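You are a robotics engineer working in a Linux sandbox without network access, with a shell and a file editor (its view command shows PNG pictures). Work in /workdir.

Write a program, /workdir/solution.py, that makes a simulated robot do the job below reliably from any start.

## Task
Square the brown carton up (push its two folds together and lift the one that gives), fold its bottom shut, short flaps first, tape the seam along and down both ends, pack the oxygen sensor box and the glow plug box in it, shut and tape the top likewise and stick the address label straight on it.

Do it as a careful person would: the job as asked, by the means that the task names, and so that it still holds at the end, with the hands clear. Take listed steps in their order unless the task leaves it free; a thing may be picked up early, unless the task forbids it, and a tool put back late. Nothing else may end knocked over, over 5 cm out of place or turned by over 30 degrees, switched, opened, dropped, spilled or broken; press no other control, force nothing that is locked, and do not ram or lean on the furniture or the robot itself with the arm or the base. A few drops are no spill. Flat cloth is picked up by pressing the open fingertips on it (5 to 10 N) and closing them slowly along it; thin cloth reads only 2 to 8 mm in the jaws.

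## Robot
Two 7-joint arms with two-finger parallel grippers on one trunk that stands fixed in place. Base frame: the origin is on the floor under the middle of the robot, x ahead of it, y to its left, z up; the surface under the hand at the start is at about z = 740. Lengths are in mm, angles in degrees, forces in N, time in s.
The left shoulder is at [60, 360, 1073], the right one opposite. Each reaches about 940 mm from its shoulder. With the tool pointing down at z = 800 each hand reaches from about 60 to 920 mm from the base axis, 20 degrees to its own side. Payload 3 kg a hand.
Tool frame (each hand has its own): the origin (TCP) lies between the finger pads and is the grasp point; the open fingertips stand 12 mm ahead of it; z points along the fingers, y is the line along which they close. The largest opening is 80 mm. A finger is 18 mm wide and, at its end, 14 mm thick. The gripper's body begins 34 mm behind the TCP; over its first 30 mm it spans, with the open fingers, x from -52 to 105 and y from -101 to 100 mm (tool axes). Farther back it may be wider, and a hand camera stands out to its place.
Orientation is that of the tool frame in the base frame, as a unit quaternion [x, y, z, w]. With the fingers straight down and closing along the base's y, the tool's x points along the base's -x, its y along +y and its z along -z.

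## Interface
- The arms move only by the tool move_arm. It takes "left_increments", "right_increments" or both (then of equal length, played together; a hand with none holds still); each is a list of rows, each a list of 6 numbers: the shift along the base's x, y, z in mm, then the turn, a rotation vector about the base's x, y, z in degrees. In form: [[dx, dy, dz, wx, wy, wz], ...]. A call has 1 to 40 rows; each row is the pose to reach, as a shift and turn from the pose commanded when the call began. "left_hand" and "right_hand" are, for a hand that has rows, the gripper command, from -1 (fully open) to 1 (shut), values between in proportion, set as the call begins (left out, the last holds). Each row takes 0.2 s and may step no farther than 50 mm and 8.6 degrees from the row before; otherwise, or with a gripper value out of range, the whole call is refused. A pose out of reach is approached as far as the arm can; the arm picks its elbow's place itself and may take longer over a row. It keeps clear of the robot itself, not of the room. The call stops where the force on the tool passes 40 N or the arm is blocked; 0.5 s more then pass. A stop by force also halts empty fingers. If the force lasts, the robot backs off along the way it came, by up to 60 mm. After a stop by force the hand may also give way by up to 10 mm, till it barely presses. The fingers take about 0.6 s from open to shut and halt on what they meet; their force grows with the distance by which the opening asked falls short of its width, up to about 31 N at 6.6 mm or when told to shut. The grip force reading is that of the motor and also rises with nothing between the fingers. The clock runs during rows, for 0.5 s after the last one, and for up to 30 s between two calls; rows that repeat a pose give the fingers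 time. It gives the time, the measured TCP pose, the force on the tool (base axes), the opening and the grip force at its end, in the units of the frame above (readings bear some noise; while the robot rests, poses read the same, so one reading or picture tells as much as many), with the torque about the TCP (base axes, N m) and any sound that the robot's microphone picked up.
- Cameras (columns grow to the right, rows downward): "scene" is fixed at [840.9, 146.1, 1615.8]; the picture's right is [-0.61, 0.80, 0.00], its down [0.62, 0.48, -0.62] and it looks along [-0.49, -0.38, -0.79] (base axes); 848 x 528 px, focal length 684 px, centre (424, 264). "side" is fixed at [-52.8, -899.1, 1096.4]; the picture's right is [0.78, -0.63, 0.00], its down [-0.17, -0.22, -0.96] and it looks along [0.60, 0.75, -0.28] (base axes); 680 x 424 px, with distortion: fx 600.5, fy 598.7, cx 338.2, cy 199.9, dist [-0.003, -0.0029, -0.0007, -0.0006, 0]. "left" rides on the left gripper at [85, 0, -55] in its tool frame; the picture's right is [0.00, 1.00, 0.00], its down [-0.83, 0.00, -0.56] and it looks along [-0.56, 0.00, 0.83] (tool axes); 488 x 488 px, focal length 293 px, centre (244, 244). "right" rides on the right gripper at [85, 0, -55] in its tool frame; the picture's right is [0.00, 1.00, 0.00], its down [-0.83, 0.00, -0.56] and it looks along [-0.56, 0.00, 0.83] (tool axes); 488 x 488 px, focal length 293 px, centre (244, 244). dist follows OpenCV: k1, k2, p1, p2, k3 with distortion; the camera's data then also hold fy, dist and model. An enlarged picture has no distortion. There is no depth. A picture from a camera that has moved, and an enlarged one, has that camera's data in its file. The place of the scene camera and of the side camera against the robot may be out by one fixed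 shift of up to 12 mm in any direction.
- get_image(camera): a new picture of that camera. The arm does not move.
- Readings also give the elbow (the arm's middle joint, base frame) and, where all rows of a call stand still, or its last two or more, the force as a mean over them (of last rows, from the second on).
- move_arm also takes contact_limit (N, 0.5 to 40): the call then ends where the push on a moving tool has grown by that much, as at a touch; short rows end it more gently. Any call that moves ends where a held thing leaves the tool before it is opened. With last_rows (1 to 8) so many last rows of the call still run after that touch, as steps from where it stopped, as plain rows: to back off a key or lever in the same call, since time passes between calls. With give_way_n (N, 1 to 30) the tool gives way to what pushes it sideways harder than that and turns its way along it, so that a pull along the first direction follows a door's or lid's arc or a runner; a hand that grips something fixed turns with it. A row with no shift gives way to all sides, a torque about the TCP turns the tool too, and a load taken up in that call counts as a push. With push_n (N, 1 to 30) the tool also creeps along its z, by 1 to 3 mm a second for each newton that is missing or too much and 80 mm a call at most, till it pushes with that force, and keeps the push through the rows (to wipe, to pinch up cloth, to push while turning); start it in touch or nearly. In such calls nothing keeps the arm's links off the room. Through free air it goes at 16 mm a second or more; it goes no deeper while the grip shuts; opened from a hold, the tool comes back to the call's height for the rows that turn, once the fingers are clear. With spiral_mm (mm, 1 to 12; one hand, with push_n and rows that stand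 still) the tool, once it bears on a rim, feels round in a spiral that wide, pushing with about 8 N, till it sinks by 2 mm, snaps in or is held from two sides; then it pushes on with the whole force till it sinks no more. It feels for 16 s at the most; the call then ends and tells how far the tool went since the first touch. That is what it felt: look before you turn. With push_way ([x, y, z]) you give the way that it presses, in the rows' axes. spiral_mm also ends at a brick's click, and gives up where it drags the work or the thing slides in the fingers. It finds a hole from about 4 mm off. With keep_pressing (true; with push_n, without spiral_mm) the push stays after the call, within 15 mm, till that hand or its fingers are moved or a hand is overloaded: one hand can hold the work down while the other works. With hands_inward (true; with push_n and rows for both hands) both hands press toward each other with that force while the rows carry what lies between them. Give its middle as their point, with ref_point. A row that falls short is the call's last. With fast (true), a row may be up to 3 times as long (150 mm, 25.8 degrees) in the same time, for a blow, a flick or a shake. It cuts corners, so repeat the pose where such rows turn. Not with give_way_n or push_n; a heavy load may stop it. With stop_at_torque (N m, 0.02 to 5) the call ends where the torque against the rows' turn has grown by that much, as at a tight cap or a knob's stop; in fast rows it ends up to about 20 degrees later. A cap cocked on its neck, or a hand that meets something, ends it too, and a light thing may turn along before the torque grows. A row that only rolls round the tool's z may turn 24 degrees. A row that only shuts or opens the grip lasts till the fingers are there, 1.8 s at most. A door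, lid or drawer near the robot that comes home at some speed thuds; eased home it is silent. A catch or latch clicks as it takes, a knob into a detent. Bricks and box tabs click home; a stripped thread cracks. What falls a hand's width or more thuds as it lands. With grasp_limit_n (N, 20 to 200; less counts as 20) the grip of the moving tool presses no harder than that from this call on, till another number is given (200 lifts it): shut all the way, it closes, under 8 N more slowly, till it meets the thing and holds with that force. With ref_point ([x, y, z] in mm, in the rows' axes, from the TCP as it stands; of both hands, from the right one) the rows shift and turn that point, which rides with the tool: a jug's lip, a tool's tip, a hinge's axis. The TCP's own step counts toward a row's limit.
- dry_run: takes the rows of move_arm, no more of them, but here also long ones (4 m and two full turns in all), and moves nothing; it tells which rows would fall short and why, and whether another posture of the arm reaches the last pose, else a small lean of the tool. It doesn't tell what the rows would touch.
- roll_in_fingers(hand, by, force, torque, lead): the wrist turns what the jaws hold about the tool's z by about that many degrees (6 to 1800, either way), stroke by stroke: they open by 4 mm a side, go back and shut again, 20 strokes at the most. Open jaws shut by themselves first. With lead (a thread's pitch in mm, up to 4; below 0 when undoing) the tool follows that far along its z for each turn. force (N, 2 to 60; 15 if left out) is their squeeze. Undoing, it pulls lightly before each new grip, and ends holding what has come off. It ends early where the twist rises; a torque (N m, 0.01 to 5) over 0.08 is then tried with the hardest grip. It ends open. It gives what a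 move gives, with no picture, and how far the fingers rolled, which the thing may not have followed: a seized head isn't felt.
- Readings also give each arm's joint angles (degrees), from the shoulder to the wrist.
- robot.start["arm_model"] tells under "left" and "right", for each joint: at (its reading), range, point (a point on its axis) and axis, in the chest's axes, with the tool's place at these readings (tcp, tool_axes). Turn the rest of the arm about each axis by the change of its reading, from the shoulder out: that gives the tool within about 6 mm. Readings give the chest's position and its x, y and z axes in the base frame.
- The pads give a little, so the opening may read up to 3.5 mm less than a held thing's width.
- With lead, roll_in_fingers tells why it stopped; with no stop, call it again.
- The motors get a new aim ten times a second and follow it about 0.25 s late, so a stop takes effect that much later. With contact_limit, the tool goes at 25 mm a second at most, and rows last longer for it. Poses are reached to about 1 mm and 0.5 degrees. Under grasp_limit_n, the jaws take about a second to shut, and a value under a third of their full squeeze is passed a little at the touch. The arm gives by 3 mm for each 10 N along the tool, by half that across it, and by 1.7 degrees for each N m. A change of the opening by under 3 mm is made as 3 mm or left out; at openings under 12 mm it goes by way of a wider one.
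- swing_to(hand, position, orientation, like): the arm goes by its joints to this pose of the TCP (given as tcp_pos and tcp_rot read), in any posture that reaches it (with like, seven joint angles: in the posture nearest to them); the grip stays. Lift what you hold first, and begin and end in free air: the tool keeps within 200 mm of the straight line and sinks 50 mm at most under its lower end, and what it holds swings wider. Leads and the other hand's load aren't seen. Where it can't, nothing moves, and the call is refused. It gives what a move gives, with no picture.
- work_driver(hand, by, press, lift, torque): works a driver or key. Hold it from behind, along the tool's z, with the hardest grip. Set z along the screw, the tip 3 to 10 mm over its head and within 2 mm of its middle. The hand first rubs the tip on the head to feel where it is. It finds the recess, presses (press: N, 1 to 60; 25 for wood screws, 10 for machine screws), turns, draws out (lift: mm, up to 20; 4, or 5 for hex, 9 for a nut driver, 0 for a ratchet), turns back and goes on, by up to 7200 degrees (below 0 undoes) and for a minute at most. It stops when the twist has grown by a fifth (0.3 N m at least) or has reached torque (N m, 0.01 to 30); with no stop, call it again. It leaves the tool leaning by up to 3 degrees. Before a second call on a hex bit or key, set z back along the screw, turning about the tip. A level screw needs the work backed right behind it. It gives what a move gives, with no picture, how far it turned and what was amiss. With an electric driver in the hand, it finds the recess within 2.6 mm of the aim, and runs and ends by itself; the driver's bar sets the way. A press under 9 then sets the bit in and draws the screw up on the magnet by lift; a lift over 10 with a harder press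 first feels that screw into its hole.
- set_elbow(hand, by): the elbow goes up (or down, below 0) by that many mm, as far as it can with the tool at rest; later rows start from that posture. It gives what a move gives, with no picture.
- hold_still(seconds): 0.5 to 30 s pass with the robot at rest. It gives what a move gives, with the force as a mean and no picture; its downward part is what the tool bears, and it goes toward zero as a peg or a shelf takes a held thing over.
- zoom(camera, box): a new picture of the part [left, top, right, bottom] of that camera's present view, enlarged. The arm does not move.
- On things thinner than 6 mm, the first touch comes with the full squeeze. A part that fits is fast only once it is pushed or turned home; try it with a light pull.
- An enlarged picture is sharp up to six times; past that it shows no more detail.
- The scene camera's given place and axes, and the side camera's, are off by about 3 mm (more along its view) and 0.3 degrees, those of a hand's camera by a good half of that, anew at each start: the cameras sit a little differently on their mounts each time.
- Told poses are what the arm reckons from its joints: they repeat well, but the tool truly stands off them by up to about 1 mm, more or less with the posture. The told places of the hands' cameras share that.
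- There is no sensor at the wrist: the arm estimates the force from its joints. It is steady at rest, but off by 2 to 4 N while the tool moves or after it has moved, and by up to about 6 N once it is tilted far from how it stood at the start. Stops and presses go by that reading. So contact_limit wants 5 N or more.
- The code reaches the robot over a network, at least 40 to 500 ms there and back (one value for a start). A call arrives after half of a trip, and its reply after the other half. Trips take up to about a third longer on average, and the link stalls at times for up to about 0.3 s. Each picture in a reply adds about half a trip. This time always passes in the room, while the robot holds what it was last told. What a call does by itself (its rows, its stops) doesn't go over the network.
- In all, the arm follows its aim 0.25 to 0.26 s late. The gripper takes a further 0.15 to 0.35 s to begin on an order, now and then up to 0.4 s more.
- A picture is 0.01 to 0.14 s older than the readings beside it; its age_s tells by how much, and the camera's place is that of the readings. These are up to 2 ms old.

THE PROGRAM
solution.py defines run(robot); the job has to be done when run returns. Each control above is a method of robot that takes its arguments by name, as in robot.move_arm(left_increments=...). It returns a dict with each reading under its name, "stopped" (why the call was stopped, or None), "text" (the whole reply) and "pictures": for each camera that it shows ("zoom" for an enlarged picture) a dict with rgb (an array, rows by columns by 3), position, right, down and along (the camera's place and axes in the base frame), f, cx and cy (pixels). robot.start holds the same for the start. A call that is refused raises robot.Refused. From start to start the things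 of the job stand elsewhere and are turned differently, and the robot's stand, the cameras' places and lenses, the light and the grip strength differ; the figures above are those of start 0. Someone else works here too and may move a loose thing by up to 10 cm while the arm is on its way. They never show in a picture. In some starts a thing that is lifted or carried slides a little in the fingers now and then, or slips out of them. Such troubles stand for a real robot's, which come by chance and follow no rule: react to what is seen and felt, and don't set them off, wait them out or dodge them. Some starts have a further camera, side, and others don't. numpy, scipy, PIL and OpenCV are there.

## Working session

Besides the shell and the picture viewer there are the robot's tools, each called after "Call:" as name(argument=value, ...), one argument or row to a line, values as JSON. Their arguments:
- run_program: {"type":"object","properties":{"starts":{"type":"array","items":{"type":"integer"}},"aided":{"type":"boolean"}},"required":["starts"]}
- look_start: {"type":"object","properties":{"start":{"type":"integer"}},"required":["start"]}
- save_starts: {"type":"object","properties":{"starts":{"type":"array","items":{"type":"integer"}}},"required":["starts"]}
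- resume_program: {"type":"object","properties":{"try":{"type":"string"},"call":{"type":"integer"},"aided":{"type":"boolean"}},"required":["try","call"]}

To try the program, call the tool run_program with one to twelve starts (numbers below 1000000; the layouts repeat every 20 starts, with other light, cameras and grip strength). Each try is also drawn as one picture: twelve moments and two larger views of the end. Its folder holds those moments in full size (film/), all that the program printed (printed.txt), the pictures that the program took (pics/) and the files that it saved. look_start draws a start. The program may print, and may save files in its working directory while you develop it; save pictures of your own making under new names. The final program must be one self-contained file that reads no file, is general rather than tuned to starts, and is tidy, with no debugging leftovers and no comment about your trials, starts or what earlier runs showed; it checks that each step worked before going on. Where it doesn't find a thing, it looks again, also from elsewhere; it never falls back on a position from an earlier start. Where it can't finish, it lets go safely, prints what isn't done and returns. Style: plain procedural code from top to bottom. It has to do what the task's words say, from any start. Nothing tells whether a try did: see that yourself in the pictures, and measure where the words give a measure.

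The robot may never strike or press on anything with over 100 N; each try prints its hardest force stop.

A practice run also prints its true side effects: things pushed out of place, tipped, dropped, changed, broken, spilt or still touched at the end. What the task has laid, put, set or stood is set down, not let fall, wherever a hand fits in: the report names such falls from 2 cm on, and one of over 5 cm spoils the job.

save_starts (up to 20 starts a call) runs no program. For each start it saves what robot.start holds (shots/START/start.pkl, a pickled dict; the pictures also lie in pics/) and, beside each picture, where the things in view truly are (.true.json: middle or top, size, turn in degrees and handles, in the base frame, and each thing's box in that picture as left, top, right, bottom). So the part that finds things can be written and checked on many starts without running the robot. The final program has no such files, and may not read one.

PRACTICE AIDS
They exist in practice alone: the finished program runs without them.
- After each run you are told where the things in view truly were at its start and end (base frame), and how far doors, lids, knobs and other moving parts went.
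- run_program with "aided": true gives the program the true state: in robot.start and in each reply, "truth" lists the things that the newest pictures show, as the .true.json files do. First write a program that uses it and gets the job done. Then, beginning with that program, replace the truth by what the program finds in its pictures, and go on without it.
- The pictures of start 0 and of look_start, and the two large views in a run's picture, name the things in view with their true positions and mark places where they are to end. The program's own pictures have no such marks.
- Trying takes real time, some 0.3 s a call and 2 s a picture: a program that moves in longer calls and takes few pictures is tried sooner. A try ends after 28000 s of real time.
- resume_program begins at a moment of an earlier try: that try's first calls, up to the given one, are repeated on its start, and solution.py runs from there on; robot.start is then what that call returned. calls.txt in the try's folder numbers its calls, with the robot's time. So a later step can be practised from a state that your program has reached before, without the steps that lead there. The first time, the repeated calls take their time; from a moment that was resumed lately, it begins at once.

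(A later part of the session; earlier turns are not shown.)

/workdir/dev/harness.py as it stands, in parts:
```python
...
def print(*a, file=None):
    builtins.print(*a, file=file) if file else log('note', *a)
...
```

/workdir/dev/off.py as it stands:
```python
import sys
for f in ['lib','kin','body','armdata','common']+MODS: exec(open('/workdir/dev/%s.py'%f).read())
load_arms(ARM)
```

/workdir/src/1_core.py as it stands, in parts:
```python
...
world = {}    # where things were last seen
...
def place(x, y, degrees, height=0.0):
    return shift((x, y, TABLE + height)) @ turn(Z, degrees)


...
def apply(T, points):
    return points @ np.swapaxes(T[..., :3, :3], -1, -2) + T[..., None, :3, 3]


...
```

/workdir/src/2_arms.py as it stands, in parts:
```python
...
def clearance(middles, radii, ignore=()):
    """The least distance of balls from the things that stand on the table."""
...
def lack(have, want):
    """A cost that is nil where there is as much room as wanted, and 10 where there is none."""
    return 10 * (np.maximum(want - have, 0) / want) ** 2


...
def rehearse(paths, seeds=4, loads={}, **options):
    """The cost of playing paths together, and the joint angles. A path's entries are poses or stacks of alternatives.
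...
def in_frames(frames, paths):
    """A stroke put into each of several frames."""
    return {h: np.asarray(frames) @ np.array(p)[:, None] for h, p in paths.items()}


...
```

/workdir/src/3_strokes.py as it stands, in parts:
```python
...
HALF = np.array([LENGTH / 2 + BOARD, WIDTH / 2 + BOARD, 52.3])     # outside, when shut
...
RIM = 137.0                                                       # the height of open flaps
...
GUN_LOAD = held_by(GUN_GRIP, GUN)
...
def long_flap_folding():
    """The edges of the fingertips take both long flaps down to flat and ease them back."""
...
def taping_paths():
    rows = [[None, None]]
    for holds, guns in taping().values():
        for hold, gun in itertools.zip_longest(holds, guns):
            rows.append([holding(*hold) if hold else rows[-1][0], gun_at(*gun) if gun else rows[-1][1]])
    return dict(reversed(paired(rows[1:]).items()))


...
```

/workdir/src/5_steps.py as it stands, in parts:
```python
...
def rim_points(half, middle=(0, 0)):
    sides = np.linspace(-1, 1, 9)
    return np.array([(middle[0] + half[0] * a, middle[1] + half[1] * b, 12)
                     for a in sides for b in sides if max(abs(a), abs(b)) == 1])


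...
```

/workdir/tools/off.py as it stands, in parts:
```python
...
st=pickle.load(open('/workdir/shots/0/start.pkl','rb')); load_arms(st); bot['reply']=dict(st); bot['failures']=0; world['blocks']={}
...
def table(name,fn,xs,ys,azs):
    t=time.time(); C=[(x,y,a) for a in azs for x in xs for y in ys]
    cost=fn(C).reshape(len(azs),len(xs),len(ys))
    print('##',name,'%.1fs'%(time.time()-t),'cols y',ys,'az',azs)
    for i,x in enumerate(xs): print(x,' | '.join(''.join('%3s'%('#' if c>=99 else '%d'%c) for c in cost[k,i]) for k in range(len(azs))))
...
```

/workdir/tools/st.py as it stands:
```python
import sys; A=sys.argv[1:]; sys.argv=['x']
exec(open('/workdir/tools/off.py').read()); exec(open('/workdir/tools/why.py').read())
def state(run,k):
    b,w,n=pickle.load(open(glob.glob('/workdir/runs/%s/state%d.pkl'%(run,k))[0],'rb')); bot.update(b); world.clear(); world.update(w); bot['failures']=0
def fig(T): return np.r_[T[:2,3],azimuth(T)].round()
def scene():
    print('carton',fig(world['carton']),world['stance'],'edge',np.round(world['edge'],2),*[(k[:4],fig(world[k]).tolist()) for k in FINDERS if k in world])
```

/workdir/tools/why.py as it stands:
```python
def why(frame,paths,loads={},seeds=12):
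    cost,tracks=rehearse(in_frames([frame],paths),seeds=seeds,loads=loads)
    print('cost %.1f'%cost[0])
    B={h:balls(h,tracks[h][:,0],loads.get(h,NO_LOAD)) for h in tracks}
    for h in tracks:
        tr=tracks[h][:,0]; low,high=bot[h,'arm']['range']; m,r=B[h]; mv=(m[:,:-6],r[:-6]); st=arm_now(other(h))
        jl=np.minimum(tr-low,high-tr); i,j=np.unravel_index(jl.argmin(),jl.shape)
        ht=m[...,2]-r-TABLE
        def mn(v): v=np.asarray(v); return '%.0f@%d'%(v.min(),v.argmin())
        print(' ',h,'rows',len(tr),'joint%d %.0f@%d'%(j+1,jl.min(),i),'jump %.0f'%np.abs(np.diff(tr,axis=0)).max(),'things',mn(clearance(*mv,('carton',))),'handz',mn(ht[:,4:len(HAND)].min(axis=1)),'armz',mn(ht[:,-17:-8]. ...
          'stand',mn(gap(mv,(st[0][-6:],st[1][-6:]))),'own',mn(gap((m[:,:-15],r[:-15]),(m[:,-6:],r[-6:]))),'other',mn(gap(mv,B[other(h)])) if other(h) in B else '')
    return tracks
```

```bash
cd /workdir && cat src/1_core.py; grep -n "def taping" -B32 -A62 src/3_strokes.py | sed -n 1,130p; cat dev/harness.py tools/build.py
```

```text
"""Erect, tape, pack, shut and label a carton with two arms.

Poses are 4 x 4 matrices in the base frame (mm). Each two-handed stroke is laid out in the
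carton's own frame; a model of the arms then picks the place on the table where it fits.
"""
import itertools

import cv2
import numpy as np
from scipy.optimize import minimize
from scipy.spatial.transform import Rotation

X, Y, Z = np.eye(3)
HANDS = ('left', 'right')
SIDE = {'left': 1, 'right': -1}
TABLE = 740.0
GIVE = 0.28       # mm by which an arm yields to each newton

bot = {}      # the robot, its last reply, the poses commanded and what the hands hold
world = {}    # where things were last seen


class Trouble(Exception):
    """A step did not go as it should."""


# ------------------------------------------------------------------ geometry
def sin(degrees):
    return np.sin(np.radians(degrees))


def cos(degrees):
    return np.cos(np.radians(degrees))


def unit(v):
    return np.asarray(v, float) / np.linalg.norm(v)


def shift(v):
    T = np.eye(4)
    T[:3, 3] = v
    return T


def turn(axis, degrees):
    T = np.eye(4)
    T[:3, :3] = Rotation.from_rotvec(np.radians(degrees) * np.asarray(axis, float)).as_matrix()
    return T


def place(x, y, degrees, height=0.0):
    return shift((x, y, TABLE + height)) @ turn(Z, degrees)


def tool(at, fingers, camera):
    """The tool pose at a point, with the fingers one way and the camera's side toward another."""
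    T = shift(at)
    T[:3, 2] = unit(fingers)
    T[:3, 1] = unit(np.cross(fingers, camera))
    T[:3, 0] = np.cross(T[:3, 1], T[:3, 2])
    return T


def raised(T, by):
    return shift(Z * by) @ T


def azimuth(T):
    return np.degrees(np.arctan2(T[..., 1, 0], T[..., 0, 0]))


def apply(T, points):
    return points @ np.swapaxes(T[..., :3, :3], -1, -2) + T[..., None, :3, 3]


def twist(a, b):
    """The turn from pose a to pose b, as a rotation vector in degrees."""
    return np.degrees(Rotation.from_matrix(b[..., :3, :3] @ np.swapaxes(a[..., :3, :3], -1, -2)).as_rotvec())


def apart(a, b):
    return np.linalg.norm(a[:3, 3] - b[:3, 3]) + 2 * np.linalg.norm(twist(a, b))


def blend(a, b, part):
    T = np.array(a)
    T[..., :3, :3] = Rotation.from_rotvec(np.radians(twist(a, b)) * part).as_matrix() @ a[..., :3, :3]
    T[..., :3, 3] += (b[..., :3, 3] - a[..., :3, 3]) * part
    return T


def filled(path, step, swivel):
    """The path with poses put in between; each of its entries is a stack of poses."""
    rows = [path[0]]
    for a, b in zip(path, path[1:]):
        way = np.linalg.norm(b[..., :3, 3] - a[..., :3, 3], axis=-1).max()
        count = int(np.ceil(max(1, way / step, np.linalg.norm(twist(a, b), axis=-1).max() / swivel)))
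        rows += [blend(a, b, k / count) for k in range(1, count + 1)]
    return rows


# ------------------------------------------------------------------ moving
def call(control, **arguments):
    reply = getattr(bot['robot'], control)(**arguments)
    if 'left_tcp_pos' in reply:
        bot['reply'] = reply
    return reply


def reading(hand, name):
    return np.array(bot['reply'][hand + '_' + name], float)


def measured(hand):
    T = shift(reading(hand, 'tcp_pos'))
    T[:3, :3] = Rotation.from_quat(reading(hand, 'tcp_rot')).as_matrix()
    return T


def move(paths, speed=50.0, swivel=25.0, opening=None, **options):
    """Take the hands through their poses together, at no more than speed mm/s and swivel degrees/s."""
    hands = list(paths)
    keys = np.stack([[bot[h], *np.reshape(paths[h], (-1, 4, 4))] for h in hands], axis=1)
    rows = filled(keys, speed / 5, swivel / 5)[1:]
    size = min(40, int(850 / swivel))
    for first in range(0, len(rows), size):
        part = np.array(rows[first:first + size])
        for i, h in enumerate(hands):
            shifts = part[:, i, :3, 3] - bot[h][:3, 3]
            options[h + '_increments'] = np.hstack([shifts, twist(bot[h], part[:, i])]).round(3).tolist()
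            if opening is not None:
                options[h + '_hand'] = 1 - opening / 40
        reply = call('move_arm', **options)
        short = 'out of reach' in reply['text']
        for i, h in enumerate(hands):
            bot[h] = measured(h) if reply['stopped'] or short or 'push_n' in options else part[-1, i]
            if 'push_n' in options and not reply['stopped']:
                bot[h][:3, 3] += np.array(options.get('push_way', bot[h][:3, 2])) * options['push_n'] * GIVE
        if reply['stopped'] and 'as much as was asked' in reply['stopped']:
            return True
        if reply['stopped'] or short:
            raise Trouble(reply['stopped'] or 'a pose was out of reach')
    return False


def stroke(frame, paths, rows=slice(None), **options):
    """Play some of the poses of a stroke that is laid out in a frame."""
    return move({h: frame @ np.array(p)[rows] for h, p in paths.items()}, **options)


def feel_way(frame, paths, rows, limit=12, **options):
    """Play poses where nothing should be in the way."""
    if stroke(frame, paths, rows, contact_limit=limit, **options):
        raise Trouble('a hand met something in its way')


def nudge(hands, way, **options):
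    return move({h: shift(way) @ bot[h] for h in hands}, **options)


def jaws(hands, opening, **options):
    move({h: [bot[h]] * 4 for h in hands}, opening=opening, **options)


def close_on(hands, name, thinnest, thickest, force=200):
    jaws(hands, 0, grasp_limit_n=force)
    jaws(hands, 0)
    if not all(thinnest < reading(h, 'opening') < thickest for h in hands):
        raise Trouble('%s is not between the fingers' % name)
168-        return [tool(point + (reach * s, -33 * camera, TIP + up), -Z, Y * camera) for s, point in points.items()]
169-    rows = [poses(-14, 62, 140), poses(-14, 62, 45)] + [poses(a, 62) for a in (-14, 0, 15, 30, 45, 60, 75, 90)]
170-    rows += [poses(a, r) for a, r in ((105, 46), (120, 42), (135, 39), (150, 38), (177, 38), (140, 40), (115, 40), (91, 40))]
171-    return paired(rows + [poses(91, 40, 40), poses(91, 40, 200)])
172-
173-
174-def long_flap_folding():
175-    """The edges of the fingertips take both long flaps down to flat and ease them back."""
176-    def poses(angle, up=0):
177-        lean = np.interp(angle, [0, 90], [8, 25])
178-        both = []
179-        for s in (1, -1):
180-            T = tool((0, 0, 0), -Z * cos(lean) - Y * s * sin(lean), Y * s)
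181-            face = Y * s * cos(angle) + Z * sin(angle)
182-            edges = apply(T, np.array([(-9, 0, TIP), (9, 0, TIP)]))
183-            point = flap_point(LONG_HINGE * (1, s, 1), Y * s, angle, 56) + (25 * s, 0, up)
184-            both.append(shift(point - edges[0] + face * max(0, (edges[0] - edges[1]) @ face)) @ T)
185-        return both
186-    rows = [poses(-32, 140), poses(-32, 55)] + [poses(a) for a in (-32, -15, 0, 15, 30, 45, 60, 75, 95, 70, 50, 30)]
187-    return paired(rows + [poses(10, 130)])
188-
189-
190-def gun_at(x, height, lean):
191-    """The hand that holds the gun with its roller over the seam at x, the handle leaning the way it goes, toward -x."""
192-    return shift((x, 0, HALF[2] + height)) @ tool((0, 0, 0), -Y, X * sin(lean) - Z * cos(lean)) @ shift(-ROLLER) @ GUN_GRIP
193-
194-
195-def holding(x, height, y=0.0, camera=178.0, lean=-6.0):
196-    """The fingertips on both long flaps, the hand leaning toward its camera's side."""
197-    return shift((x, y, HALF[2] + height + 9 * abs(sin(lean)))) @ turn(Z, camera) @ turn(Y, lean) @ tool(Z * TIP, -Z, X)
198-
199-
200:def taping():
201-    """The legs of laying the tape up one end, along the seam and down the other, as (left hand's keys, gun's keys).
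202-
203-    The left hand holds the carton ahead of the gun, makes way for it and then holds behind it, in line with its push.
204-    The gun yields in the fingers, so its way lies well inside the walls."""
205-    return {'start': ([(-90, 85)], [(165, 130, 0)]),
206-            'astride': ([(-90, 25)], []),
207-            'hold': ([(-90, -6)], []),
208-            'to wall': ([], [(148, -47, 0)]),
209-            'up': ([], [(123, -47, 0), (114, -7, 0), (127, 7, 0), (119, 17, 0), (107, 17, 0)]),
210-            'on top': ([], [(107, 9.5, 0)]),
211-            'first part': ([], [(71, 9.5, -3), (35, 9.5, -6)]),
212-            'make way': ([(-90, 45), (-90, 90, 220, 110)], []),
213-            'second part': ([], [(5, 9, 2), (-25, 8.5, 13), (-55, 8, 25)]),
214-            'come back': ([(85, 90, 220, 62, 22), (85, 20, 6, 62, 22)], []),
215-            'hold again': ([(85, -6, 6, 62, 22)], []),
216-            'third part': ([], [(-88, 8, 27), (-119, 8.5, 30)]),
217-            'down': ([], [(-132, 12, 44), (-140, 5, 58), (-139, -5, 64), (-127, -8, 75), (-125, -35, 75)]),
218-            'cut': ([], [(-125, -37, 40)]),
219-            'leave': ([(85, 30, 6, 62, 22), (85, 110, 60, 62, 22)], [(-165, -30, 40), (-165, 70, 30)])}
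220-
221-
222:def taping_paths():
223-    rows = [[None, None]]
224-    for holds, guns in taping().values():
225-        for hold, gun in itertools.zip_longest(holds, guns):
226-            rows.append([holding(*hold) if hold else rows[-1][0], gun_at(*gun) if gun else rows[-1][1]])
227-    return dict(reversed(paired(rows[1:]).items()))
228-
229-
230-RIGHTING_LEANS = 25, 32, 40
231-
232-
233-def righting(lean):
234-    """The left hand pinches the upper flap of the carton that stands on a short wall, and tips it onto its bottom."""
235-    start, end = on_end(np.eye(4)), shift((50, 0, HALF[2])) @ turn(Y, 180)
236-    grip = tool((-SHORT_HINGE[0], 55 - lean, -128), Z * cos(lean) - Y * sin(lean), Y)
237-    off = [grip @ shift((0, 0, -back)) for back in (40, 70)]
238-    tipping = [T @ grip for T in carried(start, end, 0, corners(-OPEN, HALF), 10)[:-1]]
239-    coming, going = [raised(start @ off[1], 170), start @ off[1], start @ off[0]], [end @ off[0], raised(end @ off[1], 70)]
240-    return {'left': coming + tipping + going}
241-
242-
243-def picking(grip, hand):
244-    return {hand: [raised(grip, z) for z in (230, 70, 0)]}
245-
246-
247-def handle_grip(rest, x, lean, camera):
248-    """A grip on the handle of a gun that lies flat, with the camera toward its nose (1) or away from it (-1)."""
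249-    return shift(GUN_RESTS[rest][:3] @ (x, -16.5, 0, 1) + Z * 2) @ turn(Y, lean) @ tool((0, 0, 0), -Z, X * camera)
250-
251-
252-def toppling(rest):
253-    """The fingers push the top of the roll, which tips a gun that stands on edge onto its plate."""
254-    roll, axle = apply(GUN_RESTS[rest], ROLL), GUN_RESTS[rest][:3, 2]
255-    return {'right': [tool(roll + axle * side + Z * up, -Z, axle)
256-                      for side, up in ((65, 260), (65, 130), (65, 45), (-28, 45), (-28, 200))]}
257-
258-
259-def turning_over(goal):
260-    """Lifted by the end of its handle in a light grip, a gun that lies plate up swivels between the pads until it hangs.
261-
262-    It is swung past the plumb line, stood on its nose and laid down on its plate at the goal."""
263-    def grip(x, z, lean):
264-        return shift((x, 16.5, z)) @ turn(Y, lean) @ tool((0, 0, 0), -Z, -X)
265-    lifting = [grip(x, z, -17) for x, z in ((-135, 260), (-135, 100), (-135, 28), (-115, 130), (-55, 230), (20, 330))]
266-    arc = [grip(-145 + 280 * cos(a), 29 + 280 * sin(a), min(45, a)) for a in (55, 40, 25, 12, 3, 0)]
267-    laying = [grip(-20, 330, lean) for lean in (-17, 45)] + arc + [raised(arc[-1], 200)]
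268-    return {'right': lifting + [goal @ turn(Z, 180) @ T for T in laying]}
269-
270-
271-def box_grip(end=0, x=-22, roll=0):
272-    return turn(Z, end) @ shift((x, 0, 31 + abs(roll) / 6)) @ turn(X, roll) @ tool((0, 0, 0), -Z, X)
273-
274-
275-def packing(floor, camera=1, hand='left'):
276-    """A box goes in across the seam, into the middle, where the short flaps miss it.
277-
278-    The hand only just fits between the long walls."""
279-    return picking(shift((0, -7 * camera, floor - HALF[2])) @ turn(Z, 90 * camera) @ box_grip(), hand)
280-
281-
282-def pitched(point, pitch):
283-    return tool(point, X * cos(pitch) - Z * sin(pitch), Y)
284-


# ---- development harness
import pickle, time, base64, traceback
np.set_printoptions(precision=1, suppress=True, linewidth=200)
DEV = dict(calls=0, truth={})
class Proxy:
    def __init__(s, r): s.r = r; s.start = r.start; s.Refused = r.Refused
    def __getattr__(s, n):
        def f(**k):
            r = getattr(s.r, n)(**k)
            DEV['calls'] += 1
            DEV['fresh'] = [x['name'] for x in r.get('truth') or []]
            for x in r.get('truth') or []:
                old = DEV['truth'].get(x['name'])
                if old and x['name'] in (*BOXES, 'red tape gun', 'label feeder', 'leaflet') and not any(bot[h, 'busy'] for h in HANDS) and x['name'] not in world['packed'] and np.linalg.norm(np.subtract(old['centre'], x['centre'])) > 4:
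                    log('note MOVED #%d' % DEV['calls'], x['name'], old['centre'], old['yaw'], '->', x['centre'], x['yaw'], x['tilt'])
                DEV['truth'][x['name']] = x
            skip = ('stops so far', 't:', 'left_', 'right_', 'chest', 'left joints allow', 'right joints allow', 'hardest press')
            e = [l[:150] for l in r['text'].split('\n') if l and not l.startswith(skip)] if n in ('move_arm', 'swing_to') else []
            if n in ('move_arm', 'swing_to'):
                log('  #%d %s L%s F%s o%.0f R%s F%s o%.1f %s' % (DEV['calls'], n[:5], np.round(r['left_tcp_pos']), np.round(r['left_force']), r['left_opening'], np.round(r['right_tcp_pos']), np.round(r['right_force']), r['right_opening'], e or ''), (np.round(r['right_joint angles']).astype(int).tolist(), own_gap(r), round(r['right_gripper_force'])) if bot['right', 'busy'] else '', near(r), short_truth() if VERBOSE else '')
            return r
        return f
def log(*a):
    with open('log.txt', 'a') as f: print(*a, file=f)
import builtins
def say(*a):
    log(*a); builtins.print(*a)
def print(*a, file=None):
    builtins.print(*a, file=file) if file else log('note', *a)
def joints_text():
    return ' '.join('%s=%.0f' % (''.join(w[0] for w in n.split()[2:]), x['now']) for n, x in sorted(DEV['truth'].items()) if 'now' in x)
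def true_carton():
    t = DEV['truth']; w = [t.get('brown carton' + k) for k in ('', ' back wall')]
    if not all(w): return ''
    return 'true front %s yaw %s tilt %s mid %s' % (w[0]['centre'], w[0]['yaw'], w[0]['tilt'], (np.array(w[0]['centre']) + w[1]['centre']) / 2)
def wrap(name, after):
    inner = globals()[name]
    def f(*a, **k):
        t = time.process_time(); r = inner(*a, **k); after(r, time.process_time() - t, *a); return r
    globals()[name] = f
def fig(T): return None if T is None else np.r_[T[:2, 3], azimuth(T)]
wrap('fit', lambda r, t, *a: log('  fit', r[0], 'q%.2f %.1fs' % (r[1], t)))
wrap('find_carton', lambda r, t, *a: log(' carton', world['stance'], fig(r), np.array(world['figures']), true_carton(), flaps_text()))
wrap('best_place', lambda r, t, *a: log(' place', fig(r), '%.0fs' % t))
wrap('rehearse', lambda r, t, *a: log('  rehearse n%d best %.1f' % (len(r[0]), r[0].min())))
def after_survey(r, t, *a):
    log(' edge', world['edge'])
    for k, n in (('tape gun', 'red tape gun'), ('feeder', 'label feeder'), ('leaflet', 'leaflet'), *zip(BOXES, BOXES)):
        x = DEV['truth'].get(n, {}); log(' ', k, fig(world.get(k)), 'true', x.get('centre'), x.get('yaw'))
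wrap('survey', after_survey)
def upgrade():
    world.setdefault('strips', {})
    for h in HANDS: bot[h, 'busy'] = bot[h, 'busy'] or None
    if 'gun rest' not in world:
        world['gun rest'] = 'plate down'
        for k in ('tape gun', 'home'):
            if world.get(k) is not None: world[k] = place(*figures_of(world[k]))
_find_carton = find_carton
def find_carton(*a):
    old = world['carton']; r = _find_carton(*a); d = np.linalg.norm(old[:3, 3] - r[:3, 3])
    if d > 20: log('note carton off by %.0f' % d)
    return r
_tc = tape_contrast
def tape_contrast(view, frame, along):
    r = _tc(view, frame, along)
    if r.max() > 0: log(' tape', view['hand'], ' '.join('%d' % k for k in 100 * r[::2 if len(r) > 10 else 1]))
    return r
wrap('is_taped', lambda r, t, *a: log('note taped', r))
wrap('find_label', lambda r, t, *a: log('note label', fig(r), DEV['truth'].get('address label', {}).get('centre'), DEV['truth'].get('address label', {}).get('yaw'), true_carton()))
def run(robot):
    if STATE:
        b, w, DEV['calls'] = pickle.loads(base64.b64decode(STATE)); bot.update(b); world.update(w); upgrade(); bot['robot'] = Proxy(robot)
        if 'left_tcp_pos' in robot.start: bot['reply'] = robot.start
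    else: begin(Proxy(robot))
    for i, (name, step) in list(enumerate(STEPS))[FIRST:LAST]:
        b = {k: v for k, v in bot.items() if k != 'robot'}; b['reply'] = {k: v for k, v in b['reply'].items() if k not in ('pictures', 'truth')}
        pickle.dump((b, world, DEV['calls']), open('state%d.pkl' % i, 'wb'))
        log('STEP', i, name, 'call', DEV['calls'], 't', bot['reply']['t'])
        try:
            (attempt(step) if RETRY else step())
        except Exception as e:
            say('FAILED', i, name, repr(e)[:150]); log(traceback.format_exc()); return
    b = {k: v for k, v in bot.items() if k != 'robot'}; b['reply'] = {k: v for k, v in b['reply'].items() if k not in ('pictures', 'truth')}
    pickle.dump((b, world, DEV['calls']), open('state%d.pkl' % (i + 1), 'wb'))
    if LAST > 50: let_go(); park(*HANDS)
    import resource; say('DONE to', i, 'call', DEV['calls'], 'MB', resource.getrusage(0).ru_maxrss // 1024, 'cpu', int(time.process_time()))
def enter(robot):
    b, w, DEV['calls'] = pickle.loads(base64.b64decode(STATE)); bot.update(b); world.update(w); upgrade(); bot['robot'] = Proxy(robot)
    if 'left_tcp_pos' in robot.start: bot['reply'] = robot.start
    else: call('hold_still', seconds=0.5)
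    for h in HANDS: bot[h] = measured(h)
def show(tag='', names=('lw',)):
    t = DEV['truth'].get('brown carton', {})
    log(tag, 'front', t.get('centre'), t.get('yaw'), 'tilt', t.get('tilt'), [w for w in joints_text().split() if w.split('=')[0] in names])
def zoom_at(cam, at, size, name):
    v = call('get_image', camera=cam)['pictures'][cam]; c = project(v, np.array(at, float)); r = size * v['f'] / ((at - v['position']) @ v['along']) / 2
    z = call('zoom', camera=cam, box=[int(max(0, c[0] - r)), int(max(0, c[1] - r)), int(min(v['rgb'].shape[1], c[0] + r)), int(min(v['rgb'].shape[0], c[1] + r))])
    cv2.imwrite(name + '.png', z['pictures']['zoom']['rgb'][..., ::-1])

def near(r):
    g = gap(*[balls(h, np.array(r[h + '_joint angles']), bot[h, 'load']) for h in HANDS])
    return 'gap%.0f' % g if g < 40 else ''
def short_truth():
    name = {2: 'brown carton inside', 3: 'address label', 4: 'red tape gun'}.get(VERBOSE, 'brown carton')
    t = DEV['truth'].get(name, {})
    text = '%s %s t%s ' % (np.array(t.get('centre', t.get('top', []))), t.get('yaw'), t.get('tilt')) + ' '.join(w for w in joints_text().split() if VERBOSE < 3 and w[:2] not in ('bw', 'rw') and abs(float(w.split('=')[1])) > 1.9 and abs(float(w.split('=')[1]) - 90) > 1.1)
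    if name not in DEV['fresh']: text = '?' + text
    old, DEV['text'] = DEV.get('text'), text
    return '| ' + text if text != old else ''
def flaps_text():
    return ' '.join(w for w in joints_text().split() if w[:2] not in ('bw', 'rw') and abs(float(w.split('=')[1])) > 1 and abs(float(w.split('=')[1]) - 90) > 1.1)
FINDERS['tape gun'] = lambda v: find_gun(v)
wrap('find_gun', lambda r, t, *a: log(' gun', world.get('gun rest'), fig(r), DEV['truth'].get('red tape gun', {}).get('centre'), DEV['truth'].get('red tape gun', {}).get('yaw')))

def inspect_tape(height, tag='i'):
    f=raised(world['carton'],height)
    for k,(x,side,hands) in enumerate(((-123,azimuth(f)+180,['right']),(123,azimuth(f)+40,['left']))):
        h=hands[0]; target=apply(f,np.array([[x*0.8,0,40.]]))[0]
        def lay_out(o): return {h:[camera_pose(target,side+o[0],o[1],o[2])]}
        take_up(np.eye(4),lay_out(easiest([(a,b,c) for a in (0,-25,25,-50) for b in (50,40) for c in (260,330)],lay_out,ignore=())),ignore=())
        jaws([h],80); v=photo(h); cv2.imwrite('%s%d.png'%(tag,k),v['rgb'][...,::-1])

_travel=travel
def travel(goals):
    direct=[[(h, goals[h]) for h in order] for order in itertools.permutations(goals)]
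    r=max(room_on_way(l) for l in direct)
    if r<15: log('note direct room %.0f'%r)
    _travel(goals)

FINDERS['feeder'] = lambda v: find_feeder(v)
wrap('find_feeder', lambda r, t, *a: log(' feeder', fig(r), DEV['truth'].get('label feeder', {}).get('centre'), DEV['truth'].get('label feeder', {}).get('yaw')))

_chm=carton_has_moved
def carton_has_moved(view):
    mask = outline(view, STANCES[world['stance']][0](*world['figures']), world['carton'])
    inside = (cv2.erode(mask, np.ones((31, 31))) > 0) & view['seen']
    log('hover', view['hand'], world['stance'], inside.sum() // 1000, (view['colours']['table'] & inside).sum() // 1000)
    return _chm(view)
wrap('colour_share', lambda r, t, *a: log('share', a[1], '%.2f' % r))

def own_gap(r):
    m, q = balls('right', np.array(r['right_joint angles']), bot['right', 'load'])
    return int(gap((m[:-15], q[:-15]), (m[-6:], q[-6:])))
_take_up = take_up
def take_up(frame, paths, **how):
    if len(paths.get('right', ())) > 25 and how.get('loads'):
        t = rehearse(in_frames([frame], paths), seeds=40, **how)[1]['right'][:, 0]; log('note model', t[[0, 8, 20, -9, -6]].round().astype(int).tolist())
    _take_up(frame, paths, **how)
"""build.py [from=RUN:STEP] [last=N] [retry=1] [verbose=1] [extra=file] | final"""
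import sys,glob,base64,pickle,ast
o=dict(a.split('=') for a in sys.argv[1:] if '=' in a)
s=''.join(open(f).read() for f in sorted(glob.glob('/workdir/src/[0-9]*.py')))
if 'final' not in sys.argv:
    state,first='',0
    if 'from' in o:
        r,first=o['from'].split(':'); d=sorted(glob.glob("/workdir/runs/%s*"%r),key=len)[0]
        raw=open('%s/state%s.pkl'%(d,first),'rb').read(); state=base64.b64encode(raw).decode()
        print('resume',d.split('/')[-1],'call',pickle.loads(raw)[2])
    s+='\nSTATE=%r\nFIRST,LAST,RETRY,VERBOSE=%s,%s,%s,%s\n'%(state,first,o.get('last',99),o.get('retry',0),o.get('verbose',0))+open('/workdir/dev/harness.py').read()
    if 'extra' in o: s+=open(o['extra']).read()
ast.parse(s); open('/workdir/solution.py','w').write(s)
```

```bash
cd /workdir && cat > out/s94b.py <<'E'
exec(open('/workdir/tools/st.py').read())
state('127_start94',99); scene()
def fn(C): return rehearse(in_frames(np.array([place(*c,RIM) for c in C]),taping_paths()),10,{'right':GUN_LOAD})[0]
table('tape',fn,[570,580,590,600,610,620],[-240,-228,-216,-204,-192,-180,-168],[6,9,12,15,18,21])
def fn2(C): return rehearse(in_frames(np.array([place(*c,RIM) for c in C]),long_flap_folding()),10)[0]
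table('fold',fn2,[570,580,590,600,610,620],[-240,-228,-216,-204,-192,-180,-168],[6,9,12,15,18,21])
def fn3(C):
    frames=np.array([place(*c) for c in C]); feet=apply(frames,rim_points((90,50)))
    return lack((feet[..., 0] - world['edge'][0] - world['edge'][1] * feet[..., 1]).min(axis=1), 20)+lack(clearance(apply(frames, rim_points(HALF)), 0, ('carton',)), 25)
table('stand',fn3,[570,580,590,600,610,620],[-240,-228,-216,-204,-192,-180,-168],[6,9,12,15,18,21])
E
time python3 out/s94b.py; cat runs/127_start94/printed.txt | cut -c1-200
```

```text
carton [ 590. -184.   11.] bottom up edge [480.   0.] ('tape', [748.0, -580.0, 13.0]) ('feed', [886.0, -3.0, -1.0]) ('leaf', [1061.0, -366.0, 3.0]) ('oxyg', [655.0, 48.0, 31.0]) ('glow', [634.0, 187.0, -79.0])
## tape 13.8s cols y [-240, -228, -216, -204, -192, -180, -168] az [6, 9, 12, 15, 18, 21]
570   #  #  #  #  #  #  # |  82 89 50  #  #  #  # |  32 25 55 63 76  #  # |  18 15 23 16 13 33 54 |  32 23 14 10 13  8  7 |   #  # 62  # 30  #  #
580   #  #  #  #  #  #  # |   # 59 73  #  #  #  # |  17 20 15 34 50  #  # |  23 14 15 10  8  9 10 |  94  #  #  #  # 85  # |   #  #  #  #  #  #  #
590   #  #  #  #  #  #  # |   #  # 46  #  #  #  # |   # 11  9  9 12 39  # |   #  #  #  #  #  #  # |   #  #  #  #  #  #  # |   #  #  #  #  #  #  #
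600   #  #  #  #  #  #  # |   #  #  # 39  #  #  # |   #  #  #  #  #  #  # |   #  #  #  #  #  #  # |   #  #  #  #  #  #  # |   #  #  #  #  #  #  #
610   #  #  #  #  #  #  # |   #  #  #  #  #  #  # |   #  #  #  #  #  #  # |   #  #  #  #  #  #  # |   #  #  #  #  #  #  # |   #  #  #  #  #  #  #
620   #  #  #  #  #  #  # |   #  #  #  #  #  #  # |   #  #  #  #  #  #  # |   #  #  #  #  #  #  # |   #  #  #  #  #  #  # |   #  #  #  #  #  #  #
## fold 10.6s cols y [-240, -228, -216, -204, -192, -180, -168] az [6, 9, 12, 15, 18, 21]
570   0  0  0  0  0  0  0 |   0  0  0  0  0  0  0 |   0  0  0  0  0  0  0 |   0  0  0  0  0  0  0 |   0  0  0  0  0  0  0 |   0  0  0  0  0  0  0
580   0  0  0  0  0  0  0 |   0  0  0  0  0  0  0 |   0  0  0  0  0  0  0 |   0  0  0  0  0  0  0 |   0  0  0  0  0  0  0 |   0  0  0  0  0  0  0
590   0  0  0  0  0  0  0 |   0  0  0  0  0  0  0 |   0  0  0  0  0  0  0 |   0  0  0  0  0  0  0 |   0  0  0  0  0  0  0 |   0  0  0  0  0  0  0
600   0  0  0  0  0  0  0 |   0  0  0  0  0  0  0 |   0  0  0  0  0  0  0 |   0  0  0  0  0  0  0 |   0  0  0  0  0  0  0 |   0  0  0  0  0  0  0
610   0  0  0  0  0  0  0 |   0  0  0  0  0  0  0 |   0  0  0  0  0  0  0 |   0  0  0  0  0  0  0 |   0  0  0  0  0  0  0 |   0  0  0  0  0  0  0
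620   0  0  0  0  0  0  0 |   0  0  0  0  0  0  0 |   0  0  0  0  0  0  0 |   0  0  0  0  0  0  0 |   0  0  0  0  0  0  0 |   0  0  0  0  0  0  0
## stand 0.0s cols y [-240, -228, -216, -204, -192, -180, -168] az [6, 9, 12, 15, 18, 21]
570  15 15 15 15 15 15 15 |  17 17 17 17 17 17 17 |  20 20 20 20 20 20 20 |  22 22 22 22 22 22 22 |  24 24 24 24 24 24 24 |  25 25 25 25 25 25 25
580   5  5  5  5  5  5  5 |   6  6  6  6  6  6  6 |   8  8  8  8  8  8  8 |   9  9  9  9  9  9  9 |  11 11 11 11 11 11 11 |  12 12 12 12 12 12 12
590   0  0  0  0  0  0  0 |   1  1  1  1  1  1  1 |   1  1  1  1  1  1  1 |   2  2  2  2  2  2  2 |   3  3  3  3  3  3  3 |   3  3  3  3  3  3  3
600   0  0  0  0  0  0  0 |   0  0  0  0  0  0  0 |   0  0  0  0  0  0  0 |   0  0  0  0  0  0  0 |   0  0  0  0  0  0  0 |   0  0  0  0  0  0  0
610   0  0  0  0  0  0  0 |   0  0  0  0  0  0  0 |   0  0  0  0  0  0  0 |   0  0  0  0  0  0  0 |   0  0  0  0  0  0  0 |   0  0  0  0  0  0  0
620   0  0  0  0  0  0  0 |   0  0  0  0  0  0  0 |   0  0  0  0  0  0  0 |   0  0  0  0  0  0  0 |   0  0  0  0  0  0  0 |   0  0  0  0  0  0  0
trouble: the arms have no room for this
trouble: the arms have no room for this
trouble: the arms have no room for this
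trouble: the arms have no room for this
trouble: the arms have no room for this
trouble: the arms have no room for this
trouble: the arms have no room for this
could not tape the bottom: the arms have no room for this
not done: tape the bottom, turn the carton on end, set it upright, open the top, pack the oxygen sensor box, pack the glow plug box, fold the short top flaps, fold the long top flaps, tape the top, tu
real	0m24.968s
user	0m23.864s
sys	0m1.278s
```

```bash
cd /workdir && sed -n 1,60p src/3_strokes.py | cut -c1-170; grep -n "def shut_press" -A12 src/3_strokes.py; grep -n "def flat_press" -A10 src/3_strokes.py; cat tools/ed.py; cat tools/notes.sh tools/lg.sh
```

```text
# ------------------------------------------------------------------ the carton and the strokes that work it
# The carton's frame lies in the middle of its walls, x along the seam and z toward the end that is worked on.
BOARD = 3.5
LENGTH, WIDTH, FLAP = 240.0, 170.0, 86.0
HALF = np.array([LENGTH / 2 + BOARD, WIDTH / 2 + BOARD, 52.3])     # outside, when shut
SHORT_HINGE = np.array([(LENGTH + BOARD) / 2, 0, 46.0])
LONG_HINGE = np.array([0, (WIDTH + BOARD) / 2, 50.0])
RIM = 137.0                                                       # the height of open flaps
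OPEN = np.array([HALF[0], HALF[1], RIM])
TIP, PAD = 12.0, 14.0                                             # a finger's reach past the TCP and its thickness

# The tape gun's frame lies in the middle of its outline, x toward the nose and z along the roll's axle.
ROLLER = np.array([141.5, -50.5, 0])
ROLL, ROLL_RADIUS = np.array([36.0, 9.0, 0]), 53.5
GUN_RESTS = {'plate down': shift(Z * 29), 'plate up': shift(Z * 27) @ turn(Y, -3) @ turn(X, 180),
             'on its roll': shift(Z * 50) @ turn(Y, -21) @ turn(X, -90), 'on its back': shift(Z * 45) @ turn(Y, 7) @ turn(X, 90)}
GUN = np.array([(x, -16.5, 0, 16) for x in range(-115, -20, 25)]
               + [(36 + 26 * cos(a), 9 + 26 * sin(a), 0, 33) for a in range(0, 360, 60)]
               + [(-140, -16.5, 0, 30), (105, -35, -10, 24), (141.5, -50.5, 14, 13), (141.5, -50.5, -14, 13)], float)
GUN_GRIP = shift((-39, -16.5, 2)) @ turn(Y, -17) @ tool((0, 0, 0), -Z, -X)      # the hand leans toward the end of the handle
GUN_PICK = GUN_RESTS['plate down'] @ GUN_GRIP
GUN_LOAD = held_by(GUN_GRIP, GUN)

# A box's frame lies under its middle, x along it.
BOX_PLAY = 6.0                                                    # between its sides and the open fingers
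BOX_ROOM = np.array([(0, y, 0) for y in (-100, 0, 100)], float)   # the span of the hand that takes it
BOX_LOAD = np.array([(x, 0, 11, 30) for x in (-22, 7, 37, 66)], float)

LABEL_LENGTH, LABEL_WIDTH, FEEDER_HEIGHT = 114.0, 76.0, 75.0
LABEL_OFFSET = -26.0                                              # from the middle of the feeder to that of the label
LABEL_PLACE = np.array([0, -41, HALF[2]])                         # on one long flap
LABEL_LOAD = np.array([(x, 0, z, 24) for x in (-18, 18) for z in (30, 65, 95)], float)


def corners(low, high):
    return np.array(list(itertools.product(*zip(low, high))), float)


def paired(rows):
    """Paths for both hands from rows of (left, right) poses."""
    return dict(zip(HANDS, map(list, zip(*rows))))


def pressing(middle, spot, camera):
    """The fingertips of both hands come down on a face, on either side of its middle."""
    return {h: [tool(middle + np.multiply(spot, SIDE[h]) + Z * (up + TIP), -Z, camera * SIDE[h]) for up in (170, 50, 9, 5)]
            for h in HANDS}


def flat_press():
    """A lying carton's frame is under the wall that stays down, x toward the left fold."""
    return pressing((-WIDTH / 2, 0, 2 * BOARD), (115, 0, 0), X)


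def shut_press(height):
    return pressing(Z * (height + HALF[2]), (80, 66, 0), Y)


57:def shut_press(height):
58-    return pressing(Z * (height + HALF[2]), (80, 66, 0), Y)
59-
60-
61-def drift(angle):
62-    """How far the carton is pushed to the right as it opens, which keeps its left wall off the left hand."""
63-    return np.interp(angle, [15, 55, 90], [0, 30, 100])
64-
65-
66-def fold_poses(angle, squeeze):
67-    """Fingers at the two folds of a carton opened by an angle.
68-
69-    The left wall rises against the back of the left hand; at last the right hand leans over till its back lies on the top."""
52:def flat_press():
53-    """A lying carton's frame is under the wall that stays down, x toward the left fold."""
54-    return pressing((-WIDTH / 2, 0, 2 * BOARD), (115, 0, 0), X)
55-
56-
57-def shut_press(height):
58-    return pressing(Z * (height + HALF[2]), (80, 66, 0), Y)
59-
60-
61-def drift(angle):
62-    """How far the carton is pushed to the right as it opens, which keeps its left wall off the left hand."""
def sub(f,a,b,n=1):
    s=open(f).read(); assert s.count(a)>=1,(f,a); open(f,'w').write(s.replace(a,b) if n==0 else s.replace(a,b,n))
def between(f,a,b,new):
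    s=open(f).read(); i=s.index(a); j=s.index(b,i); open(f,'w').write(s[:i]+new+s[j:])
C,A,S,V,P=['/workdir/src/'+f for f in ('1_core.py','2_arms.py','3_strokes.py','4_vision.py','5_steps.py')]
#!/bin/bash
# notes.sh RUN : notes of each start of a batch
for d in runs/$1_start*; do r=$(basename $d); echo "== $r leant $(grep -c leant $d/log.txt)"; W=400 tools/lg.sh $r | awk '/^STEP/{st=$2} /^note/&&!/direct room/&&!/note model/&&!/taped True/&&!/label lies/&&!/note label/{print st": "$0}' | cut -c1-${W:-130} | uniq -c | head -${N:-12}; done
#!/bin/sh
d=$(ls -d /workdir/runs/$1* | head -1)
grep -v -e 'rehearse' -e '^  File' -e '^    ' -e Traceback $d/log.txt | sed -E -e 's/\.( |\])/\1/g' -e 's/\[ */[/g' -e 's/  */ /g' -e 's/-0( |\])/0\1/g' | cut -c1-${W:-170}
```

```bash
cd /workdir && cat > out/s94c.py <<'E'
exec(open('/workdir/tools/st.py').read())
state('127_start94',99)
for c in [(590,-204,15),(600,-204,12),(590,-204,9),(580,-204,13.5),(580,-192,15),(570,-180,18)]:
    print(c); t=why(place(*c,RIM),taping_paths(),{'right':GUN_LOAD},seeds=20); print({h:(t[h][:,0,3].min().round(),t[h][:,0,3].argmin()) for h in t})
E
time python3 out/s94c.py
```

```text
(590, -204, 15)
cost 129.8
  right rows 45 joint4 0@37 jump 30 things 135@5 handz 139@38 armz 252@38 stand 499@36 own 10@37 other 20@13
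  left rows 45 joint4 32@42 jump 20 things 163@32 handz 203@31 armz 318@31 stand 229@2 own 328@19 other 20@13
{'right': (np.float64(37.0), np.int64(2)), 'left': (np.float64(57.0), np.int64(42))}
(600, -204, 12)
cost 303.6
  right rows 45 joint2 0@35 jump 25 things 132@5 handz 138@38 armz 132@38 stand 483@39 own -18@38 other 20@13
  left rows 45 joint4 20@42 jump 22 things 154@39 handz 203@31 armz 320@31 stand 237@2 own 340@19 other 20@13
{'right': (np.float64(51.0), np.int64(3)), 'left': (np.float64(45.0), np.int64(42))}
(590, -204, 9)
cost 151.7
  right rows 45 joint4 0@35 jump 67 things 142@5 handz 139@38 armz 235@37 stand 223@42 own -2@36 other 20@13
  left rows 45 joint4 18@42 jump 21 things 156@33 handz 203@31 armz 273@35 stand 241@2 own 290@19 other 20@13
{'right': (np.float64(44.0), np.int64(0)), 'left': (np.float64(43.0), np.int64(42))}
(580, -204, 13.5)
cost 9.7
  right rows 45 joint4 1@37 jump 20 things 142@5 handz 139@38 armz 273@38 stand 487@36 own 49@37 other 20@13
  left rows 45 joint2 26@33 jump 17 things 167@32 handz 203@31 armz 285@33 stand 232@14 own 275@19 other 20@13
{'right': (np.float64(41.0), np.int64(1)), 'left': (np.float64(57.0), np.int64(42))}
(580, -192, 15)
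cost 7.9
  right rows 45 joint4 2@37 jump 20 things 134@5 handz 139@38 armz 274@38 stand 485@36 own 31@37 other 20@13
  left rows 45 joint4 40@42 jump 19 things 168@40 handz 203@31 armz 317@31 stand 225@2 own 299@19 other 20@13
{'right': (np.float64(37.0), np.int64(2)), 'left': (np.float64(65.0), np.int64(42))}
(570, -180, 18)
cost 6.3
  right rows 45 joint4 3@37 jump 19 things 130@5 handz 139@38 armz 273@38 stand 488@40 own 52@36 other 20@13
  left rows 45 joint2 30@40 jump 17 things 169@31 handz 203@31 armz 308@40 stand 225@15 own 245@19 other 20@13
{'right': (np.float64(38.0), np.int64(2)), 'left': (np.float64(72.0), np.int64(42))}
real	0m3.656s
user	0m3.698s
sys	0m0.108s
```

```bash
cd /workdir && for r in 112 113 116 122 127; do for d in runs/${r}_start*; do cat $d/printed.txt $d/log.txt 2>/dev/null | grep -h "trouble:" | sed "s/^note //; s|^|$(basename $d) |" | cut -c1-110 | uniq -c; done; done; ls -d runs/11[236]_start* | sed 's/runs.//' | tr '\n' ' '; nproc
```

```text
      1 112_start20 trouble: the carton has been moved
      1 112_start29 trouble: stopped (right hand): the held thing left the tool; the commanded pose is now the measure
      2 112_start29 trouble: the oxygen sensor box has been moved
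      1 112_start29 trouble: stopped (left hand): the held thing left the tool; the commanded pose is now the measured
      1 112_start32 trouble: the oxygen sensor box has been moved
      5 112_start34 trouble: the arms have no room for this
      1 112_start34 trouble: a pose was out of reach
      1 112_start34 trouble: the arms have no room for this
      1 112_start37 trouble: the glow plug box has been moved
      2 112_start38 trouble: the oxygen sensor box has been moved
      7 112_start38 trouble: the glow plug box has been moved
      1 112_start39 trouble: row 1 steps farther than a row can; nothing moved
      1 112_start39 trouble: stopped in row 10 (left hand): the held thing left the tool; the commanded pose is now th
      1 113_start23 trouble: stopped (right hand): the held thing left the tool; the commanded pose is now the measure
      1 113_start23 trouble: stopped in row 1 (right hand): the held thing left the tool; the commanded pose is now th
      1 113_start24 trouble: stopped (right hand): the held thing left the tool; the commanded pose is now the measure
      2 113_start26 trouble: could not find the leaflet
      1 113_start34 trouble: the arms have no room for this
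      1 116_start53 trouble: stopped in row 7 (left hand): the held thing left the tool; the commanded pose is now the
      1 122_start73 trouble: a pose was out of reach
      1 122_start74 trouble: stopped in row 8 (right hand): the held thing left the tool; the commanded pose is now th
      6 122_start74 trouble: the arms have no room for this
      1 122_start78 trouble: stopped in row 5 (right hand): the held thing left the tool; the commanded pose is now th
      1 127_start80 trouble: stopped in row 5 (left hand): the held thing left the tool; the commanded pose is now the
      1 127_start80 trouble: stopped in row 12 (right hand): the held thing left the tool; the commanded pose is now t
      1 127_start82 trouble: stopped in row 6 (right hand): the held thing left the tool; the commanded pose is now th
      1 127_start82 trouble: stopped (right hand): the held thing left the tool; the commanded pose is now the measure
      1 127_start83 trouble: stopped (left hand): the held thing left the tool; the commanded pose is now the measured
      1 127_start83 trouble: stopped in row 17 (right hand): the held thing left the tool; the commanded pose is now t
      1 127_start88 trouble: stopped in row 5 (right hand): the held thing left the tool; the commanded pose is now th
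      1 127_start88 trouble: stopped (right hand): the held thing left the tool; the commanded pose is now the measure
      7 127_start94 trouble: the arms have no room for this
112_start20 112_start27 112_start29 112_start32 112_start34 112_start37 112_start38 112_start39 113_start21 113_start23 113_start24 113_start26 113_start28 113_start30 113_start34 113_start38 116_start40 116_start45 116_start47 116_start51 116_start52 116_start53 116_start55 116_start56 116_start57 116_start59 2
```

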